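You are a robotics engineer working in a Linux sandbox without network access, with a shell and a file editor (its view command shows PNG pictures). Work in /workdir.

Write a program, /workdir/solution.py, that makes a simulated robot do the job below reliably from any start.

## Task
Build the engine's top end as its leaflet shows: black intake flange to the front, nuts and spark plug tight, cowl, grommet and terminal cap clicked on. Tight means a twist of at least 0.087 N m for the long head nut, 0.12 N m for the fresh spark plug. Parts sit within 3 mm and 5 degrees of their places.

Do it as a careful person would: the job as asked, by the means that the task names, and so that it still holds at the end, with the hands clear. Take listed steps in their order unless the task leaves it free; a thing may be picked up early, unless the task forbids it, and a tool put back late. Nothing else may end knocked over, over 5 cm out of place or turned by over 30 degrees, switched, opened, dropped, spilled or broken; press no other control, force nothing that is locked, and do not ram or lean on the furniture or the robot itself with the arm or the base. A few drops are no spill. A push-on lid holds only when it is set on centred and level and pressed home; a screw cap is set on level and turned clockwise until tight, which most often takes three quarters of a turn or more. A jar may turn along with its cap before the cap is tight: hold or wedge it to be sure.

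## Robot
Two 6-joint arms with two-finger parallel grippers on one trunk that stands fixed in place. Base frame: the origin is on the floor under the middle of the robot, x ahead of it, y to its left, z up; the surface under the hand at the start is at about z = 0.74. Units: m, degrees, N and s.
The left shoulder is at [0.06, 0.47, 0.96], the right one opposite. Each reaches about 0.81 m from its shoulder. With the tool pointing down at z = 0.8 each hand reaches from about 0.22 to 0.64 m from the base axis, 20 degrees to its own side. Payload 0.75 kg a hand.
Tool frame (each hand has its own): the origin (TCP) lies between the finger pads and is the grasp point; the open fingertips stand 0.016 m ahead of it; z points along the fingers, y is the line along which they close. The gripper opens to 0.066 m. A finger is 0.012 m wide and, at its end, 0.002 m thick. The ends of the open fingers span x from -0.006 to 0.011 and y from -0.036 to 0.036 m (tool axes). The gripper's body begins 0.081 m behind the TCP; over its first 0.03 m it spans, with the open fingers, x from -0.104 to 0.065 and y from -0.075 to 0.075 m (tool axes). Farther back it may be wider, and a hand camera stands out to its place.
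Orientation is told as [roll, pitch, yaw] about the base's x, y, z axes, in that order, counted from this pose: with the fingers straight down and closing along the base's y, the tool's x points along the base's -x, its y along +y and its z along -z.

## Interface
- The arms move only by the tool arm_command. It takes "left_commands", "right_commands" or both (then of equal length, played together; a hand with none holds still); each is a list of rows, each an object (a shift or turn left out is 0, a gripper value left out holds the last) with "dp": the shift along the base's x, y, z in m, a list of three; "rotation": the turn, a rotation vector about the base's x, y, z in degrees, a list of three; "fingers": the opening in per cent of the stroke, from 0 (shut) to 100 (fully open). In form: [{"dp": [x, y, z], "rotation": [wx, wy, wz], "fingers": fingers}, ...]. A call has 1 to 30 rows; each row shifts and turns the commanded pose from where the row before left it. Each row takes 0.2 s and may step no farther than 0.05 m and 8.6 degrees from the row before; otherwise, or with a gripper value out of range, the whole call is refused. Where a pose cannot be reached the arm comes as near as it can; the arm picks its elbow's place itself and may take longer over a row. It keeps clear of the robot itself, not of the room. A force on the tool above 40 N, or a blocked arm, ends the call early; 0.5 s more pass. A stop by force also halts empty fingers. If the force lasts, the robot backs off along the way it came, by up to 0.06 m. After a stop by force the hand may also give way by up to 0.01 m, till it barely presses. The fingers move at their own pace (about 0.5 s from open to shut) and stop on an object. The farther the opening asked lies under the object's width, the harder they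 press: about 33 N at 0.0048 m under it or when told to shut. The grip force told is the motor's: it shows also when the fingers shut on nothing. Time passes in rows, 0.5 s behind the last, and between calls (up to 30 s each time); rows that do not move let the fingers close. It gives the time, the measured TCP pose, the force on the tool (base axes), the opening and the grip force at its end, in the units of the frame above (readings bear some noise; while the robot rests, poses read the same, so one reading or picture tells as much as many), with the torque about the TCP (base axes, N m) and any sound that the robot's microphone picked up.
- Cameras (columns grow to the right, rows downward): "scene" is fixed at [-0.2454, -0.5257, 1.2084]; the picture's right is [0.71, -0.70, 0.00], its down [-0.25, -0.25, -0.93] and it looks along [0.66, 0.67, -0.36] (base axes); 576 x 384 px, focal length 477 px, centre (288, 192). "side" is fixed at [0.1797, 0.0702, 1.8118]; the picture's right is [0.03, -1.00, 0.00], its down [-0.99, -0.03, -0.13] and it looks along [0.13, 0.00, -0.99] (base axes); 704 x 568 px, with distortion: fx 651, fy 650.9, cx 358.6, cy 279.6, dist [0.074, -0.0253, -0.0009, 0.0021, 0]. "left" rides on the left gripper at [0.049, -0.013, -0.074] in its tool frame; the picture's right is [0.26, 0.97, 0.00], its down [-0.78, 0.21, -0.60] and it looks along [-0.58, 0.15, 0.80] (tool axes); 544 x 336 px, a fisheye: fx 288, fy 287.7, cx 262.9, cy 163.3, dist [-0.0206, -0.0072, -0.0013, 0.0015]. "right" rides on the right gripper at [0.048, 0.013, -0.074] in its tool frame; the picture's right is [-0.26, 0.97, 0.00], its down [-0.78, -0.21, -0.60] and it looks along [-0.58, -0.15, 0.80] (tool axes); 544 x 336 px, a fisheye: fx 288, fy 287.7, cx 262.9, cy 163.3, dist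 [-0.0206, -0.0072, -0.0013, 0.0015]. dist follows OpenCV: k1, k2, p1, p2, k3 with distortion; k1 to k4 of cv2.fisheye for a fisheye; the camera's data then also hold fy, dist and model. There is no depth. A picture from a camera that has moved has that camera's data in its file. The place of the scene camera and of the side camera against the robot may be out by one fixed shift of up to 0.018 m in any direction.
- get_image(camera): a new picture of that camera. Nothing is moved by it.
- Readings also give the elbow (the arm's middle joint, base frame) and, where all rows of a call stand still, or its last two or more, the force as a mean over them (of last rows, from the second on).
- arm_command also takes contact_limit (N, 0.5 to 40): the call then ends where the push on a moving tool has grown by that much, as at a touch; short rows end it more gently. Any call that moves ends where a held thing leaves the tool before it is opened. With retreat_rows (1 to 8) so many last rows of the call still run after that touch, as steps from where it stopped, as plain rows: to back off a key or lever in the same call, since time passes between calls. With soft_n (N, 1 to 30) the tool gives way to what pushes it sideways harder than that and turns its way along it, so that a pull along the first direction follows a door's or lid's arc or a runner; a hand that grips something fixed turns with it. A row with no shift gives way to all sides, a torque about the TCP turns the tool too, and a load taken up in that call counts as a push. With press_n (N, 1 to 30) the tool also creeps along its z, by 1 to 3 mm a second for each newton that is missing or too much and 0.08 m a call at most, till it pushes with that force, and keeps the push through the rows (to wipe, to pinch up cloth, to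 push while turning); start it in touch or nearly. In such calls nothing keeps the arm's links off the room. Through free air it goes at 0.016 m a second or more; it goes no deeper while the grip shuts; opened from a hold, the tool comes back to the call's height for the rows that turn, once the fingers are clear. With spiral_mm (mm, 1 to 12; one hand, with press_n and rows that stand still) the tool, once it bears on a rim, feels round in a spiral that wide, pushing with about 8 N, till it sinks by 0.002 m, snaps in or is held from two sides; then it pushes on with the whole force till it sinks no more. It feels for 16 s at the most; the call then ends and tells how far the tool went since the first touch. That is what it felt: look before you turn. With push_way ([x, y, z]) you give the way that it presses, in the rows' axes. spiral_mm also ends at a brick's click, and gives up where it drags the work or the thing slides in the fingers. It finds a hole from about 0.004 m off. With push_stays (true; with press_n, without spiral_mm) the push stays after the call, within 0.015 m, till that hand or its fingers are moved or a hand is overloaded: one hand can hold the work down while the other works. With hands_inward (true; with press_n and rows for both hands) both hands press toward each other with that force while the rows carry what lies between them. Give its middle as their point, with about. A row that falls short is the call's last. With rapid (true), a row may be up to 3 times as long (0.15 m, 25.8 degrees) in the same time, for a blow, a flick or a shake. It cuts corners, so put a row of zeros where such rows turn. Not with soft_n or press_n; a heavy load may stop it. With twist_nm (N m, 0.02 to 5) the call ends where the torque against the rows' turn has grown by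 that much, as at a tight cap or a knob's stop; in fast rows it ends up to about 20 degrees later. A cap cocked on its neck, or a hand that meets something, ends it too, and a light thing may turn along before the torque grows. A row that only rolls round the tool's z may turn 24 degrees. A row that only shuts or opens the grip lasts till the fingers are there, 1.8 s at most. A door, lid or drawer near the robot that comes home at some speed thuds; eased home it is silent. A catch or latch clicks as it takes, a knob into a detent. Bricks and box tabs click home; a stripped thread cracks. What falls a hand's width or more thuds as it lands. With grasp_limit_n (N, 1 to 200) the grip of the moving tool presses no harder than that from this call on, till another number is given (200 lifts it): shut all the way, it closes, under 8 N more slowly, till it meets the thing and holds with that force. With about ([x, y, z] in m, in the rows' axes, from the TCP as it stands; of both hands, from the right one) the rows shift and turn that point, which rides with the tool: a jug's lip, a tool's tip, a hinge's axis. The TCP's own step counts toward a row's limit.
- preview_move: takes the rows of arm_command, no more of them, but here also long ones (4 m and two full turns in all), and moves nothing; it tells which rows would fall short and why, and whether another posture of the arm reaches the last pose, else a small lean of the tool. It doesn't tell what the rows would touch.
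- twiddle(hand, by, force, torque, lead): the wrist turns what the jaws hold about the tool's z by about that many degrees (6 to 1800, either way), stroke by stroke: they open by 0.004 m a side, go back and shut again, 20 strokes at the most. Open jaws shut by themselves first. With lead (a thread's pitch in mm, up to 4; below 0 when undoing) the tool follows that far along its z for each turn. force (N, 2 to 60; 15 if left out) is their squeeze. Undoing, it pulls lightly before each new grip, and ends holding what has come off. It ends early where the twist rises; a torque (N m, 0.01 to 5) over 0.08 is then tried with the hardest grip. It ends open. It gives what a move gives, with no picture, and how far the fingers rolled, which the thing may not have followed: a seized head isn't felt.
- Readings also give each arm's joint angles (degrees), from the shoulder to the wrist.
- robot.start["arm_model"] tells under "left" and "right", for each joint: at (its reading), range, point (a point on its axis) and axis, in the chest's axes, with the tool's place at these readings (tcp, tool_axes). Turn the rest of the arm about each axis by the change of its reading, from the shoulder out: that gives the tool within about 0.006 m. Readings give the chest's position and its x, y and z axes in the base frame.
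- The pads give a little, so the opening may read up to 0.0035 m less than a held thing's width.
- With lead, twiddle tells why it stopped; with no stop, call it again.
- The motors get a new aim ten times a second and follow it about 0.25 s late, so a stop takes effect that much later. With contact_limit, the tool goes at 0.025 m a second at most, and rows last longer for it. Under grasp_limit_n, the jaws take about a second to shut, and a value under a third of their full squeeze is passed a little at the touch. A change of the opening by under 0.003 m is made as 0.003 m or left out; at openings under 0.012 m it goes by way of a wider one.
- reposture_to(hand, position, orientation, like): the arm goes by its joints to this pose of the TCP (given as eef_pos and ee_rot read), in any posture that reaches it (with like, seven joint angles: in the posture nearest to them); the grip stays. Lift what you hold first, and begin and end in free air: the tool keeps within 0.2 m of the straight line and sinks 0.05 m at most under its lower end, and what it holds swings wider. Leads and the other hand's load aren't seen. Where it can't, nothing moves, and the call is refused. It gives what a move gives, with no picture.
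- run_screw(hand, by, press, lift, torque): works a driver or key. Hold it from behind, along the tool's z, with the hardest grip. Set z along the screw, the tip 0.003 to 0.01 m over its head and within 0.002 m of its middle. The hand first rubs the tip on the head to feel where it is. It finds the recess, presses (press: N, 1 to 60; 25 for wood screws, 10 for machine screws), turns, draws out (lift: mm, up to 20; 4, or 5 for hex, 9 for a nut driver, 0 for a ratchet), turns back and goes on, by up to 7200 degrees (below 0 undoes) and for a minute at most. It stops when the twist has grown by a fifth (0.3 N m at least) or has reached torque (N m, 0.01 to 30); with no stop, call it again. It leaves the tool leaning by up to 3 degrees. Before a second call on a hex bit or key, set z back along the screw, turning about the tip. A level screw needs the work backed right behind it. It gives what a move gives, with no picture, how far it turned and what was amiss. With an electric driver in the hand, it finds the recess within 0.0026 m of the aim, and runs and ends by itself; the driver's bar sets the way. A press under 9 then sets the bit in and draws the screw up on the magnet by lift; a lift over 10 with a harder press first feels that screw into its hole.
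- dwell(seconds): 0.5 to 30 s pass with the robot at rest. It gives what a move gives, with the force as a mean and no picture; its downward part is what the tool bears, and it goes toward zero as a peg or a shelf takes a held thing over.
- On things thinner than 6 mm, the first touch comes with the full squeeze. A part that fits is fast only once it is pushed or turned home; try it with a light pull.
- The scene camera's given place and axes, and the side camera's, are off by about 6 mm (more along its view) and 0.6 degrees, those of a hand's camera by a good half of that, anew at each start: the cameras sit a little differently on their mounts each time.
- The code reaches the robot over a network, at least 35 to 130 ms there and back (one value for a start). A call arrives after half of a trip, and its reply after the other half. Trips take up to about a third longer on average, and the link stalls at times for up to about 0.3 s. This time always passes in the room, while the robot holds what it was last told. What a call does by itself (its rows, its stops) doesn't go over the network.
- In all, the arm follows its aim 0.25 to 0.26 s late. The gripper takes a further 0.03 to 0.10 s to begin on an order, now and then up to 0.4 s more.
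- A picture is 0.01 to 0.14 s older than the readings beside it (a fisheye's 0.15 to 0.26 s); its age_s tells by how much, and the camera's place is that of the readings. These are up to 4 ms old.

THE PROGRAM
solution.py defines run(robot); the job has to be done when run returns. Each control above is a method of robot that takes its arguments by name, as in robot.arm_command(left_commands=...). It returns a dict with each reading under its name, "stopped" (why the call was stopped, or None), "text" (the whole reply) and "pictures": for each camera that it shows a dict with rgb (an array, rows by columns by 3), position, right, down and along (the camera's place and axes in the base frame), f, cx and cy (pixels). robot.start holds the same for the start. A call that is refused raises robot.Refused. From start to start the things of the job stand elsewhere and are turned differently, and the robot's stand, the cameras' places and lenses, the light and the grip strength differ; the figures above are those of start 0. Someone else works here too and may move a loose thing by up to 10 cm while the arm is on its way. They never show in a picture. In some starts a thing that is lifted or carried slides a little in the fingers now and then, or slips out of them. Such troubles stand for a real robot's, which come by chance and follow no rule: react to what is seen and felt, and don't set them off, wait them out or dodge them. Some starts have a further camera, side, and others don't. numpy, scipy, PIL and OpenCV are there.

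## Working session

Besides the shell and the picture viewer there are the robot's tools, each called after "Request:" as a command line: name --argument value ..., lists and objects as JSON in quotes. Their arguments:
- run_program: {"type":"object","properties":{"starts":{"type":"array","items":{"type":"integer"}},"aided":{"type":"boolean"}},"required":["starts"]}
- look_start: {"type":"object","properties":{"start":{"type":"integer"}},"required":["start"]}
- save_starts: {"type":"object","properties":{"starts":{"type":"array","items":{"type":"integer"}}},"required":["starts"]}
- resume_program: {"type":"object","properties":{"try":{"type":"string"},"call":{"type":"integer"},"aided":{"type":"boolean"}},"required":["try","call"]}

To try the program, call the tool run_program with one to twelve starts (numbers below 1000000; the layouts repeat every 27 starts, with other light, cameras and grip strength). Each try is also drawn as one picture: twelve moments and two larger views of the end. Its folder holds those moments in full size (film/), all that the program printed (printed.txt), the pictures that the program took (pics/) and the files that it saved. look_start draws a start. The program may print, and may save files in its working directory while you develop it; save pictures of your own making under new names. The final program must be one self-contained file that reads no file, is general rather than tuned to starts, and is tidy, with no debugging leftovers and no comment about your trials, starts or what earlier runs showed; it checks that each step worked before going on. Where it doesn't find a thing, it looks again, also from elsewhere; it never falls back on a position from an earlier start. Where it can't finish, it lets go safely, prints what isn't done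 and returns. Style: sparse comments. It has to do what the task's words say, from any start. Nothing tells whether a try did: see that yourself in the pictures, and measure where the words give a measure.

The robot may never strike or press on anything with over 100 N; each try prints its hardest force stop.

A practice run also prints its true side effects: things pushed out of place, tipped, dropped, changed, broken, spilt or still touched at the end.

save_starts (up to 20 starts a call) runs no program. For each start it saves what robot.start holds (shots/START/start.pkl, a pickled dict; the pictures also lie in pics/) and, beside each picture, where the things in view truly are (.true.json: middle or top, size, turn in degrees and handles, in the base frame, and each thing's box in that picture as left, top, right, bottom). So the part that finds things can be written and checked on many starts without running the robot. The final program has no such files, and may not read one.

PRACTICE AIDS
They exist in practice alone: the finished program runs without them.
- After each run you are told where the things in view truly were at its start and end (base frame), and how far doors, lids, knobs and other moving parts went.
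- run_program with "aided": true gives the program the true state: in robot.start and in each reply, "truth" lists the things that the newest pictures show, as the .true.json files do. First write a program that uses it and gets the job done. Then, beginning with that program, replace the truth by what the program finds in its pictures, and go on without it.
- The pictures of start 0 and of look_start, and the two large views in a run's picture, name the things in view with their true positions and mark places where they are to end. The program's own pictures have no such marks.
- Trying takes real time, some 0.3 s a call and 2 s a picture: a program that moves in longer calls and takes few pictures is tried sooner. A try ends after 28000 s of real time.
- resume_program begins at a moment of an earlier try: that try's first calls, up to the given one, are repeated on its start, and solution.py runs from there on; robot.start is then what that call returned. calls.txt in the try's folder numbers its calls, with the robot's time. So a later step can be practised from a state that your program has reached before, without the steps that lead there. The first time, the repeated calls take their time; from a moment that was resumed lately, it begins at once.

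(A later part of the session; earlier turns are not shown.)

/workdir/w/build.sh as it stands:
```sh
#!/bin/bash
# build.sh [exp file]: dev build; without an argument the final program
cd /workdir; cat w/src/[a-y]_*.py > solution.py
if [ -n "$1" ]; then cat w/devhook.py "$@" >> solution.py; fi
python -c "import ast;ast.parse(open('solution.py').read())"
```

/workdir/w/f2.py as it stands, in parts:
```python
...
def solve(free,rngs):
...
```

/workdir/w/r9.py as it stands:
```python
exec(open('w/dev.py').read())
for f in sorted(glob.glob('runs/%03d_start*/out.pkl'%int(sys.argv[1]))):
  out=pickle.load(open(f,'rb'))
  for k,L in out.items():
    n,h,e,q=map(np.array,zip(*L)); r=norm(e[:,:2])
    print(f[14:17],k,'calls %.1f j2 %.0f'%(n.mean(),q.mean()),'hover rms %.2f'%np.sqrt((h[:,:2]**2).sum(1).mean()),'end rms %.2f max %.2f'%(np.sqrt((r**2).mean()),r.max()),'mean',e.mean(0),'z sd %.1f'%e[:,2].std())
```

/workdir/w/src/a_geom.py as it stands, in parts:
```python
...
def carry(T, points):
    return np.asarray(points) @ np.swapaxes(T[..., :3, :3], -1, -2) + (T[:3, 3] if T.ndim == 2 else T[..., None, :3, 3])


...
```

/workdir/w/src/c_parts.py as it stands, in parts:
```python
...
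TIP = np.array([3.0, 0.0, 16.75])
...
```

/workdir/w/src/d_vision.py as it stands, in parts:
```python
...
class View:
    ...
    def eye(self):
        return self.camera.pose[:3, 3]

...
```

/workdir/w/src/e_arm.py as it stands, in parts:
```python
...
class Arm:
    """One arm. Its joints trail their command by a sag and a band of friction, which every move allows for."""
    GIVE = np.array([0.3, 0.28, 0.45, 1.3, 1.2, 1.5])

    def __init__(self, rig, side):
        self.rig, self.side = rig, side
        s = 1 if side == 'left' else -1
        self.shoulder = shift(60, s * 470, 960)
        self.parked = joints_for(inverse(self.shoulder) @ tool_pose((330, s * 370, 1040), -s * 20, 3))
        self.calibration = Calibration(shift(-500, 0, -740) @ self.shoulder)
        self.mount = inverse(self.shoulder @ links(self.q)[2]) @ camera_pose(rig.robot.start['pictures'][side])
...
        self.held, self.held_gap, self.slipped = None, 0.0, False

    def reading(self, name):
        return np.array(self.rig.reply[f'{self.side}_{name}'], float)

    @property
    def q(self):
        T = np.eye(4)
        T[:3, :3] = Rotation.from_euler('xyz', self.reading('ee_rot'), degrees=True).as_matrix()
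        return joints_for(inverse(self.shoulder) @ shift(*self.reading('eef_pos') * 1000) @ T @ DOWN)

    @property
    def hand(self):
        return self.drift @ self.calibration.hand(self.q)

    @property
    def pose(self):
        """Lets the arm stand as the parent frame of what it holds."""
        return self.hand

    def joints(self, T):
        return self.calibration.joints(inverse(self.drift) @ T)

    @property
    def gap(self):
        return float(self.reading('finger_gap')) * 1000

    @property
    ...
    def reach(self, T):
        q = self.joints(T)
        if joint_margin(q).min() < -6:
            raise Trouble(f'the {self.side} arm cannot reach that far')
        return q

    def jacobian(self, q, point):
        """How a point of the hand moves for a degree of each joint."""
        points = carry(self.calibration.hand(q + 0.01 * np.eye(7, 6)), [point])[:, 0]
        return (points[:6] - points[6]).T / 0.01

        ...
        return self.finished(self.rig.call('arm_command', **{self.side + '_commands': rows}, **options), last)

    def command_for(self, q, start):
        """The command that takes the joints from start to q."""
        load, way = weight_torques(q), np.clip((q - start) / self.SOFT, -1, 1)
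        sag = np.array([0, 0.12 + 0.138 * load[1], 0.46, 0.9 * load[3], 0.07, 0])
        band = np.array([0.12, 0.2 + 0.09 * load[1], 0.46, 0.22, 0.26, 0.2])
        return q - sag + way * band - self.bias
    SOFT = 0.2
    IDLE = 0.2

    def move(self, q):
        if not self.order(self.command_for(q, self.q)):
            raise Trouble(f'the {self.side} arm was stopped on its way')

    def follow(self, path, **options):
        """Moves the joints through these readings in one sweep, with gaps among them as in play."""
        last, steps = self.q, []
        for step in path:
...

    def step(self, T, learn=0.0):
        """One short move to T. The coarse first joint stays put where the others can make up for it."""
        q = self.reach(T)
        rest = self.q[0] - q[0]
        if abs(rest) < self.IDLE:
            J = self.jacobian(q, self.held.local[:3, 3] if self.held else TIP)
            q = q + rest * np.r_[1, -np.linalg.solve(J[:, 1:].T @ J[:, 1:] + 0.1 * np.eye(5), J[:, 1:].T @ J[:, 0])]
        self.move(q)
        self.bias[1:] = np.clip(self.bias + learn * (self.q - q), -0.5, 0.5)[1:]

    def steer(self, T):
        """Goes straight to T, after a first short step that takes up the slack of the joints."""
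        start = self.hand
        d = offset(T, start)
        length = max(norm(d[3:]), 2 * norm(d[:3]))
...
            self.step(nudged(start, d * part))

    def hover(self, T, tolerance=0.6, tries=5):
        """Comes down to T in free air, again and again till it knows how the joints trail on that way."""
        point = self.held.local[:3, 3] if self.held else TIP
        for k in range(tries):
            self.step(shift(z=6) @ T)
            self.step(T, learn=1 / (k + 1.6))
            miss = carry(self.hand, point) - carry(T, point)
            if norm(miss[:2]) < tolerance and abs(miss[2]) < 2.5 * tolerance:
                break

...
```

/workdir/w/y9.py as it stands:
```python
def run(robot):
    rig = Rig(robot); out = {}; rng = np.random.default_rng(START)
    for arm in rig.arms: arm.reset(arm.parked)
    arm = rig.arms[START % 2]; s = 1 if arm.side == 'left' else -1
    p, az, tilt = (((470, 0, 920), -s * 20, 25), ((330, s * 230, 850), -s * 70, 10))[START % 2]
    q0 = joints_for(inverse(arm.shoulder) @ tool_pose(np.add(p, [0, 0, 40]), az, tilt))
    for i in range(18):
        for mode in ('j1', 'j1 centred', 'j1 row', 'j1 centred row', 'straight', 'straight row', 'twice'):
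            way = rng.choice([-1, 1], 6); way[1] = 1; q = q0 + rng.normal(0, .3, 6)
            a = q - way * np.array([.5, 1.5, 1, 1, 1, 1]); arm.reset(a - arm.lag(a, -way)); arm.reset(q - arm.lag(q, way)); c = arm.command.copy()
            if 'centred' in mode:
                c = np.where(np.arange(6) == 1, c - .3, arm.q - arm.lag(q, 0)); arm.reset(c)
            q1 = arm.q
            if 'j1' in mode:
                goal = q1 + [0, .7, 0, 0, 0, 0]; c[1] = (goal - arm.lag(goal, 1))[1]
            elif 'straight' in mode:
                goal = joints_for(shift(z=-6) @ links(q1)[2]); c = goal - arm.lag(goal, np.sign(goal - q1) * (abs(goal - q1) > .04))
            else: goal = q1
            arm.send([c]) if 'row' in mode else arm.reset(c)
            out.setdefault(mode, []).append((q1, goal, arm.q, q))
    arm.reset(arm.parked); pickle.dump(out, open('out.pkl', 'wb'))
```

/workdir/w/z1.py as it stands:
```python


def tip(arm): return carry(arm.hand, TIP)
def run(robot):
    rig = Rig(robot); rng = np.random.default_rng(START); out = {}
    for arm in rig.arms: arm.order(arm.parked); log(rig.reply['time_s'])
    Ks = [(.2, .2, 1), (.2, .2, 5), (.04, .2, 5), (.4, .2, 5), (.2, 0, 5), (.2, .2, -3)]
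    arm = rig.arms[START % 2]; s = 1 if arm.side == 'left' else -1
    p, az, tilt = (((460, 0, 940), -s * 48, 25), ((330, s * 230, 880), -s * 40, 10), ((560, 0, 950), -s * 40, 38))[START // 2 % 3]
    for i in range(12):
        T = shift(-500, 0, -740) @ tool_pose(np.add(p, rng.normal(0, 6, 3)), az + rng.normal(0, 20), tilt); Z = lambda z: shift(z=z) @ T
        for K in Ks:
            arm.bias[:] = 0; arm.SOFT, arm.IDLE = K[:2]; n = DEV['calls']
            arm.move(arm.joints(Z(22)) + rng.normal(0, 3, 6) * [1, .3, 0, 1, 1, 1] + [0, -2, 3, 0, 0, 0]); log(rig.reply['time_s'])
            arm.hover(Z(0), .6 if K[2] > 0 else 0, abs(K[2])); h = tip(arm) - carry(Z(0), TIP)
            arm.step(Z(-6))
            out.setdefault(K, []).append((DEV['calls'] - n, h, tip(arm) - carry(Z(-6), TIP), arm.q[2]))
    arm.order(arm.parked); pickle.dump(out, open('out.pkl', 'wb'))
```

```bash
cd /workdir; python - <<'E'
p='w/src/e_arm.py'; s=open(p).read()
s=s.replace("    SOFT = 0.2\n    IDLE = 0.2\n","")
s=s.replace("np.clip((q - start) / self.SOFT, -1, 1)","np.clip((q - start) / 0.15, -1, 1)")
a=s.index("    def step(self"); b=s.index("    def steer(self")
s=s[:a]+'''    @property
    def point(self):
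        """The point of the hand whose place matters most."""
        return self.held.local[:3, 3] if self.held else TIP

    def step(self, T, learn=0.0):
        """One short move to T. The coarse big joints stay put where the others can make up for them."""
        q = self.reach(T)
        idle, J = np.abs(self.q - q) < self.LEAST, self.jacobian(q, self.point) * [[1], [1], [0.4]]
        change, free = (self.q - q) * idle, J * ~idle
        q = q + change - np.linalg.solve(free.T @ free + 0.4 * np.eye(6), free.T @ J @ change)
        self.move(q)
        self.bias = np.clip(self.bias + learn * ~idle * (self.q - q), -0.5, 0.5)

'''+s[b:]
s=s.replace('''        point = self.held.local[:3, 3] if self.held else TIP
''','').replace("miss = carry(self.hand, point) - carry(T, point)","miss = self.miss(T)")
s=s.replace('''    def step(self, T''','''    def miss(self, T):
        return carry(self.hand, self.point) - carry(T, self.point)

    def step(self, T''')
s=s.replace("    GIVE = np.array([0.3, 0.28, 0.45, 1.3, 1.2, 1.5])\n","    GIVE = np.array([0.3, 0.28, 0.45, 1.3, 1.2, 1.5])\n    LEAST = np.array([0.2, 0.25, 0.2, 0, 0, 0])\n")
open(p,'w').write(s)
p='w/z1.py'; s=open(p).read()
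s=s.replace("Ks = [(.2, .2, 1), (.2, .2, 5), (.04, .2, 5), (.4, .2, 5), (.2, 0, 5), (.2, .2, -3)]","Ks = [(.25, .2, 5), (.25, 0, 5), (.15, .15, 5), (.35, .35, 5)]").replace("arm.SOFT, arm.IDLE = K[:2]","arm.LEAST = np.r_[.2, K[:2], 0, 0, 0]").replace("range(12)","range(18)").replace("(460, 0, 940)","(470, -s * 10, 925)").replace("(560, 0, 950)","(545, 0, 925)")
open(p,'w').write(s)
E
w/build.sh w/z1.py
```

```text
(no output)
```

Request:
run_program --starts '[138,141,142]' --aided true

```text
start 138: the program ran to its end; ended at 427 s after 505 calls; force stops 0; side effects: none; picture: runs/048_start138/film.png
truly, at the start (base frame, m): base gasket middle [0.305, 0.3, 0.756], turned -90.0 degrees; cylinder barrel middle [0.408, 0.139, 0.764], turned -94.0 degrees; copper head gasket middle [0.305, 0.21, 0.756], turned -90.0 degrees; cylinder head middle [0.503, 0.331, 0.754], turned -72.0 degrees; head washer middle [0.285, -0.129, 0.756], turned -90.0 degrees; head washer middle [0.285, -0.173, 0.756], turned -90.0 degrees; head washer middle [0.284, -0.23, 0.747], turned -76.0 degrees; head washer middle [0.285, -0.261, 0.756], turned -90.0 degrees; long head nut middle [0.369, -0.14, 0.748], turned -85.0 degrees; long head nut middle [0.349, -0.182, 0.745], turned 177.0 degrees; long head nut middle [0.424, -0.178, 0.748], turned -92.0 degrees; long head nut middle [0.225, -0.141, 0.748], turned -91.0 degrees; fresh spark plug middle [0.415, -0.12, 0.767], turned -90.0 degrees; red cowl middle [0.445, -0.248, 0.761], turned -81.0 degrees; cowl grommet middle [0.537, -0.063, 0.747], turned -108.0 degrees; terminal cap middle [0.63, -0.148, 0.749], turned 27.0 degrees
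truly, at the end (base frame, m): base gasket middle [0.305, 0.3, 0.756], turned -90.0 degrees; cylinder barrel middle [0.408, 0.139, 0.764], turned -94.0 degrees; copper head gasket middle [0.305, 0.21, 0.756], turned -90.0 degrees; cylinder head middle [0.503, 0.331, 0.754], turned -72.0 degrees; head washer middle [0.285, -0.129, 0.756], turned -90.0 degrees; head washer middle [0.285, -0.173, 0.756], turned -90.0 degrees; head washer middle [0.284, -0.23, 0.747], turned -76.0 degrees; head washer middle [0.285, -0.261, 0.756], turned -90.0 degrees; long head nut middle [0.369, -0.14, 0.748], turned -85.0 degrees; long head nut middle [0.349, -0.182, 0.745], turned 177.0 degrees; long head nut middle [0.424, -0.178, 0.748], turned -92.0 degrees; long head nut middle [0.225, -0.141, 0.748], turned -91.0 degrees; fresh spark plug middle [0.415, -0.12, 0.767], turned -90.0 degrees; red cowl middle [0.445, -0.248, 0.761], turned -81.0 degrees; cowl grommet middle [0.537, -0.063, 0.747], turned -108.0 degrees; terminal cap middle [0.63, -0.148, 0.749], turned 27.0 degrees

start 141: the program ran to its end; ended at 348 s after 415 calls; force stops 0; side effects: none; picture: runs/048_start141/film.png
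truly, at the start (base frame, m): base gasket middle [0.306, 0.257, 0.756], turned -88.0 degrees; cylinder barrel middle [0.534, 0.265, 0.764], turned -66.0 degrees; copper head gasket middle [0.305, 0.16, 0.756], turned -90.0 degrees; cylinder head middle [0.424, 0.289, 0.754], turned 166.0 degrees; head washer middle [0.285, -0.179, 0.756], turned -90.0 degrees; head washer middle [0.288, -0.21, 0.747], turned -88.0 degrees; head washer middle [0.286, -0.252, 0.747], turned -89.0 degrees; head washer middle [0.285, -0.296, 0.747], turned -77.0 degrees; long head nut middle [0.233, -0.061, 0.748], turned -127.0 degrees; long head nut middle [0.33, -0.17, 0.748], turned -79.0 degrees; long head nut middle [0.365, -0.179, 0.748], turned -85.0 degrees; long head nut middle [0.335, -0.29, 0.745], turned -144.0 degrees; fresh spark plug middle [0.415, -0.17, 0.767], turned -90.0 degrees; red cowl middle [0.416, -0.27, 0.761], turned -142.0 degrees; cowl grommet middle [0.527, -0.171, 0.747], turned -83.0 degrees; terminal cap middle [0.553, -0.264, 0.756], turned -97.0 degrees
truly, at the end (base frame, m): base gasket middle [0.306, 0.257, 0.756], turned -88.0 degrees; cylinder barrel middle [0.534, 0.265, 0.764], turned -66.0 degrees; copper head gasket middle [0.305, 0.16, 0.756], turned -90.0 degrees; cylinder head middle [0.424, 0.289, 0.754], turned 166.0 degrees; head washer middle [0.285, -0.179, 0.756], turned -90.0 degrees; head washer middle [0.288, -0.21, 0.747], turned -88.0 degrees; head washer middle [0.286, -0.252, 0.747], turned -89.0 degrees; head washer middle [0.285, -0.296, 0.747], turned -77.0 degrees; long head nut middle [0.233, -0.061, 0.748], turned -127.0 degrees; long head nut middle [0.33, -0.17, 0.748], turned -79.0 degrees; long head nut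 middle [0.365, -0.179, 0.748], turned -85.0 degrees; long head nut middle [0.335, -0.29, 0.745], turned -144.0 degrees; fresh spark plug middle [0.415, -0.17, 0.767], turned -90.0 degrees; red cowl middle [0.416, -0.27, 0.761], turned -142.0 degrees; cowl grommet middle [0.527, -0.171, 0.747], turned -83.0 degrees; terminal cap middle [0.553, -0.264, 0.756], turned -97.0 degrees

start 142: the program crashed; ended at 86 s after 99 calls; force stops 0; side effects: none; picture: runs/048_start142/film.png
truly, at the start (base frame, m): base gasket middle [0.403, 0.196, 0.756], turned -94.0 degrees; cylinder barrel middle [0.596, 0.061, 0.764], turned -140.0 degrees; copper head gasket middle [0.405, 0.11, 0.756], turned -90.0 degrees; cylinder head middle [0.55, 0.219, 0.754], turned 139.0 degrees; head washer middle [0.385, -0.229, 0.756], turned -90.0 degrees; head washer middle [0.382, -0.287, 0.747], turned -90.0 degrees; head washer middle [0.383, -0.326, 0.752], turned -89.0 degrees; head washer middle [0.385, -0.361, 0.756], turned -90.0 degrees; long head nut middle [0.449, -0.215, 0.745], turned -132.0 degrees; long head nut middle [0.344, -0.21, 0.748], turned -87.0 degrees; long head nut middle [0.439, -0.288, 0.748], turned -110.0 degrees; long head nut middle [0.476, -0.258, 0.748], turned -95.0 degrees; fresh spark plug middle [0.515, -0.22, 0.767], turned -90.0 degrees; red cowl middle [0.544, -0.314, 0.761], turned 2.0 degrees; cowl grommet middle [0.631, -0.183, 0.747], turned -55.0 degrees; terminal cap middle [0.672, -0.286, 0.756], turned -55.0 degrees
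truly, at the end (base frame, m): base gasket middle [0.403, 0.196, 0.756], turned -94.0 degrees; cylinder barrel middle [0.596, 0.061, 0.764], turned -140.0 degrees; copper head gasket middle [0.405, 0.11, 0.756], turned -90.0 degrees; cylinder head middle [0.55, 0.219, 0.754], turned 139.0 degrees; head washer middle [0.385, -0.229, 0.756], turned -90.0 degrees; head washer middle [0.382, -0.287, 0.747], turned -90.0 degrees; head washer middle [0.383, -0.326, 0.752], turned -89.0 degrees; head washer middle [0.385, -0.361, 0.756], turned -90.0 degrees; long head nut middle [0.449, -0.215, 0.745], turned -132.0 degrees; long head nut middle [0.344, -0.21, 0.748], turned -87.0 degrees; long head nut middle [0.439, -0.288, 0.748], turned -110.0 degrees; long head nut middle [0.476, -0.258, 0.748], turned -95.0 degrees; fresh spark plug middle [0.515, -0.22, 0.767], turned -90.0 degrees; red cowl middle [0.544, -0.314, 0.761], turned 2.0 degrees; cowl grommet middle [0.631, -0.183, 0.747], turned -55.0 degrees; terminal cap middle [0.672, -0.286, 0.756], turned -55.0 degrees
Traceback (most recent call last):
  File "solution.py", line 2123, in run
    arm.hover(Z(0), .6 if K[2] > 0 else 0, abs(K[2])); h = tip(arm) - carry(Z(0), TIP)
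    ~~~~~~~~~^^^^^^^^^^^^^^^^^^^^^^^^^^^^^^^^^^^^^^^^
  File "solution.py", line 848, in hover
    self.step(shift(z=6) @ T)
    ~~~~~~~~~^^^^^^^^^^^^^^^^
  File "solution.py", line 830, in step
    q = self.reach(T)
  File "solution.py", line 764, in reach
    raise Trouble(f'the {self.side} arm cannot reach that far')
<run_path>.Trouble: the left arm cannot reach that far
```

```bash
cd /workdir; python w/r9.py 48
```

```text
138 (0.25, 0.2, 5) calls 8.1 j2 52 hover rms 0.38 end rms 0.76 max 1.43 mean [-0.14  0.2   0.07] z sd 1.5
138 (0.25, 0, 5) calls 6.4 j2 52 hover rms 0.44 end rms 0.67 max 1.28 mean [-0.07  0.09  0.79] z sd 1.8
138 (0.15, 0.15, 5) calls 5.8 j2 52 hover rms 0.38 end rms 0.66 max 1.23 mean [ 0.02  0.27 -0.31] z sd 1.6
138 (0.35, 0.35, 5) calls 7.6 j2 52 hover rms 0.45 end rms 0.60 max 1.29 mean [-0.01  0.13  0.72] z sd 1.7
141 (0.25, 0.2, 5) calls 5.8 j2 122 hover rms 0.44 end rms 0.63 max 1.51 mean [ 0.13 -0.17 -0.1 ] z sd 0.4
141 (0.25, 0, 5) calls 5.8 j2 122 hover rms 0.41 end rms 0.56 max 1.33 mean [-0.03  0.05 -0.11] z sd 0.3
141 (0.15, 0.15, 5) calls 5.3 j2 122 hover rms 0.39 end rms 0.45 max 0.85 mean [ 0.18  0.04 -0.03] z sd 0.3
141 (0.35, 0.35, 5) calls 6.0 j2 122 hover rms 0.47 end rms 0.67 max 1.55 mean [-0.03 -0.09 -0.01] z sd 0.3
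```

```bash
cd /workdir/w; wc -l src/*; cat build.sh; cat src/e_arm.py
```

```text
  134 src/a_geom.py
  134 src/b_solid.py
  212 src/c_parts.py
  200 src/d_vision.py
  224 src/e_arm.py
  123 src/f_room.py
  176 src/g_find.py
  123 src/h_start.py
  157 src/j_bench.py
   92 src/k_plan.py
  279 src/m_hands.py
  163 src/n_run.py
 2017 total
#!/bin/bash
# build.sh [exp file]: dev build; without an argument the final program
cd /workdir; cat w/src/[a-y]_*.py > solution.py
if [ -n "$1" ]; then cat w/devhook.py "$@" >> solution.py; fi
python -c "import ast;ast.parse(open('solution.py').read())"


# ---------------------------------------------------------------- the arms

class Calibration:
    """Takes joint readings to the true pose of the fingers, learned from pictures of the engine."""
    SPREAD = np.r_[0.3, 0.3, 4, 60, 60, 4, 0.01, 3, 3, 3, 3, 3, 0.02, 0.15, 0.15, 0.8, 0.8, 0.02, 0.3, 0.3, 0.3, 0.6, 0.6, 0.6]

    def __init__(self, shoulder):
        self.shoulder, self.values, self.sights = shoulder, np.zeros(24), []

    def terms(self, values):
        return nudged(self.shoulder, values[:6]), values[6:12], values[12:18], nudged(np.eye(4), values[18:])

    def hand(self, q, values=None, torques=None):
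        base, zero, flex, tool = self.terms(self.values if values is None else values)
        return base @ links(q + zero + flex * (weight_torques(q) if torques is None else torques))[2] @ tool

    def joints(self, T):
        base, zero, flex, tool = self.terms(self.values)
        q = joints_for(inverse(base) @ T @ inverse(tool)) - zero
        return q - flex * weight_torques(q)

    def learn(self, q, T, information):
        slack = np.linalg.inv(information + np.diag(spread(10, 50.0) ** -2)) + np.diag(spread(0.1, 0.4) ** 2)
        self.sights.append((q, T, np.linalg.inv(np.linalg.cholesky(slack))))
        Q, seen, weights = map(np.array, zip(*self.sights))
        torques = weight_torques(Q)

        def misfit(values):
            miss = np.einsum('nij,nj->ni', weights, offset(seen, self.hand(Q, values, torques)))
            miss *= (1 + (miss ** 2).sum(1, keepdims=True) / 40) ** -0.25
            return np.r_[miss.ravel(), values / self.SPREAD]
        self.values = least_squares(misfit, self.values, x_scale=self.SPREAD, max_nfev=12).x


class Arm:
    """One arm. Its joints trail their command by a sag and a band of friction, which every move allows for."""
    GIVE = np.array([0.3, 0.28, 0.45, 1.3, 1.2, 1.5])
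    LEAST = np.array([0.2, 0.25, 0.2, 0, 0, 0])

    def __init__(self, rig, side):
        self.rig, self.side = rig, side
        s = 1 if side == 'left' else -1
        self.shoulder = shift(60, s * 470, 960)
        self.parked = joints_for(inverse(self.shoulder) @ tool_pose((330, s * 370, 1040), -s * 20, 3))
        self.calibration = Calibration(shift(-500, 0, -740) @ self.shoulder)
        self.mount = inverse(self.shoulder @ links(self.q)[2]) @ camera_pose(rig.robot.start['pictures'][side])
        self.command, self.bias, self.drift = self.q, np.zeros(6), np.eye(4)
        self.held, self.held_gap, self.slipped = None, 0.0, False

    def reading(self, name):
        return np.array(self.rig.reply[f'{self.side}_{name}'], float)

    @property
    def q(self):
        T = np.eye(4)
        T[:3, :3] = Rotation.from_euler('xyz', self.reading('ee_rot'), degrees=True).as_matrix()
        return joints_for(inverse(self.shoulder) @ shift(*self.reading('eef_pos') * 1000) @ T @ DOWN)

    @property
    def hand(self):
        return self.drift @ self.calibration.hand(self.q)

    @property
    def pose(self):
        """Lets the arm stand as the parent frame of what it holds."""
        return self.hand

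    def joints(self, T):
        return self.calibration.joints(inverse(self.drift) @ T)

    @property
    def gap(self):
        return float(self.reading('finger_gap')) * 1000

    @property
    def base(self):
        return self.calibration.terms(self.calibration.values)[0]

    def reach(self, T):
        q = self.joints(T)
        if joint_margin(q).min() < -6:
            raise Trouble(f'the {self.side} arm cannot reach that far')
        return q

    def jacobian(self, q, point):
        """How a point of the hand moves for a degree of each joint."""
        points = carry(self.calibration.hand(q + 0.01 * np.eye(7, 6)), [point])[:, 0]
        return (points[:6] - points[6]).T / 0.01

    def finished(self, reply, command):
        """False where the robot stopped early."""
        self.command = self.q if reply['stopped'] else np.array(command, float)
        if self.held and (self.gap < 0.4 * self.held_gap or 'left the tool' in str(reply['stopped'])):
            self.slipped = True
            raise Trouble(f'the {self.held.kind.name} slipped from the fingers')
        return not reply['stopped']

    def order(self, command):
        """Commands the joints outright. Rows add up their errors; this does not."""
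        T = self.shoulder @ links(command)[2]
        like = np.insert(command * ([-1, 1, 1, -1, 1, -1] if self.side == 'left' else 1), 2, 0)
        angles = Rotation.from_matrix((T @ DOWN)[:3, :3]).as_euler('xyz', degrees=True)
        reply = self.rig.call('reposture_to', hand=self.side, position=list(T[:3, 3] / 1000), orientation=list(angles), like=list(like))
        return self.finished(reply, command)

    def play(self, steps, **options):
        """Plays joint commands as rows; a plain number among them sets the fingers' gap."""
        rows, last = [], self.command
        for step in steps:
            if np.ndim(step):
                d = offset(links(step)[2], links(last)[2])
                count = int(max(norm(d[:3]) / 8.5, norm(d[3:]) / 48)) + 1
                rows += [dict(dp=list(d[3:] / 1000 / count), rotation=list(d[:3] / count))] * count
                last = step
            else:
                rows.append(dict(fingers=float(np.clip(step / WIDE * 100, 0, 100))))
        return self.finished(self.rig.call('arm_command', **{self.side + '_commands': rows}, **options), last)

    def command_for(self, q, start):
        """The command that takes the joints from start to q."""
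        load, way = weight_torques(q), np.clip((q - start) / 0.15, -1, 1)
        sag = np.array([0, 0.12 + 0.138 * load[1], 0.46, 0.9 * load[3], 0.07, 0])
        band = np.array([0.12, 0.2 + 0.09 * load[1], 0.46, 0.22, 0.26, 0.2])
        return q - sag + way * band - self.bias

    def move(self, q):
        if not self.order(self.command_for(q, self.q)):
            raise Trouble(f'the {self.side} arm was stopped on its way')

    def follow(self, path, **options):
        """Moves the joints through these readings in one sweep, with gaps among them as in play."""
        last, steps = self.q, []
        for step in path:
            steps.append(self.command_for(step, last) if np.ndim(step) else step)
            last = step if np.ndim(step) else last
        return self.play(steps, **options)

    @property
    def point(self):
        """The point of the hand whose place matters most."""
        return self.held.local[:3, 3] if self.held else TIP

    def miss(self, T):
        return carry(self.hand, self.point) - carry(T, self.point)

    def step(self, T, learn=0.0):
        """One short move to T. The coarse big joints stay put where the others can make up for them."""
        q = self.reach(T)
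        idle, J = np.abs(self.q - q) < self.LEAST, self.jacobian(q, self.point) * [[1], [1], [0.4]]
        change, free = (self.q - q) * idle, J * ~idle
        q = q + change - np.linalg.solve(free.T @ free + 0.4 * np.eye(6), free.T @ J @ change)
        self.move(q)
        self.bias = np.clip(self.bias + learn * ~idle * (self.q - q), -0.5, 0.5)

    def steer(self, T):
        """Goes straight to T, after a first short step that takes up the slack of the joints."""
        start = self.hand
        d = offset(T, start)
        length = max(norm(d[3:]), 2 * norm(d[:3]))
        for part in [2.5 / length] * bool(length > 7) + list(np.linspace(0, 1, int(length / 30) + 2)[1:]):
            self.step(nudged(start, d * part))

    def hover(self, T, tolerance=0.6, tries=5):
        """Comes down to T in free air, again and again till it knows how the joints trail on that way."""
        for k in range(tries):
            self.step(shift(z=6) @ T)
            self.step(T, learn=1 / (k + 1.6))
            miss = self.miss(T)
            if norm(miss[:2]) < tolerance and abs(miss[2]) < 2.5 * tolerance:
                break

    def fingers(self, gap, force=None):
        self.play([gap, gap], **({} if force is None else dict(grasp_limit_n=force)))

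    def shove(self, point, force):
        """Adds this force at a point of the hand to what the soft joints press with."""
        return self.play([self.command + self.GIVE * np.degrees(force @ self.jacobian(self.q, point)) / 1000])

    def relax(self):
        """Stops pressing on whatever the hand touches."""
        self.move(self.q)

    def trust(self, view):
        """Takes the hand's pose as it was found in a picture."""
        self.drift = view.hand.local @ inverse(self.calibration.hand(view.q))

    def look(self):
        self.rig.rest()
        picture = self.rig.call('get_image', camera=self.side)['pictures'][self.side]
        view = View(picture, self.hand, self.mount, self.gap)
        view.arm, view.q = self, self.q
        return view


def camera_pose(picture):
    T = shift(*np.array(picture['position']) * 1000)
    T[:3, :3] = Rotation.from_matrix(np.c_[picture['right'], picture['down'], picture['along']]).as_matrix()
    return T


class Rig:
    def __init__(self, robot):
        self.robot, self.reply, self.still, self.clicks = robot, dict(robot.start), False, 0
        self.left, self.right = self.arms = Arm(self, 'left'), Arm(self, 'right')

    def call(self, name, **arguments):
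        try:
            reply = getattr(self.robot, name)(**arguments)
        except self.robot.Refused as refusal:
            raise Trouble(f'the robot refused: {refusal}') from refusal
        self.reply.update({k: v for k, v in reply.items() if k != 'pictures'})
        self.still = name in ('dwell', 'get_image')
        self.clicks += any('snap' in line or 'click' in line for line in reply['text'].splitlines() if line.startswith('heard'))
        return reply

    def rest(self):
        """Pictures come late, so the arms have to stand for a moment first."""
        if not self.still:
            self.call('dwell', seconds=0.5)

    def other(self, arm):
        return self.right if arm is self.left else self.left
```

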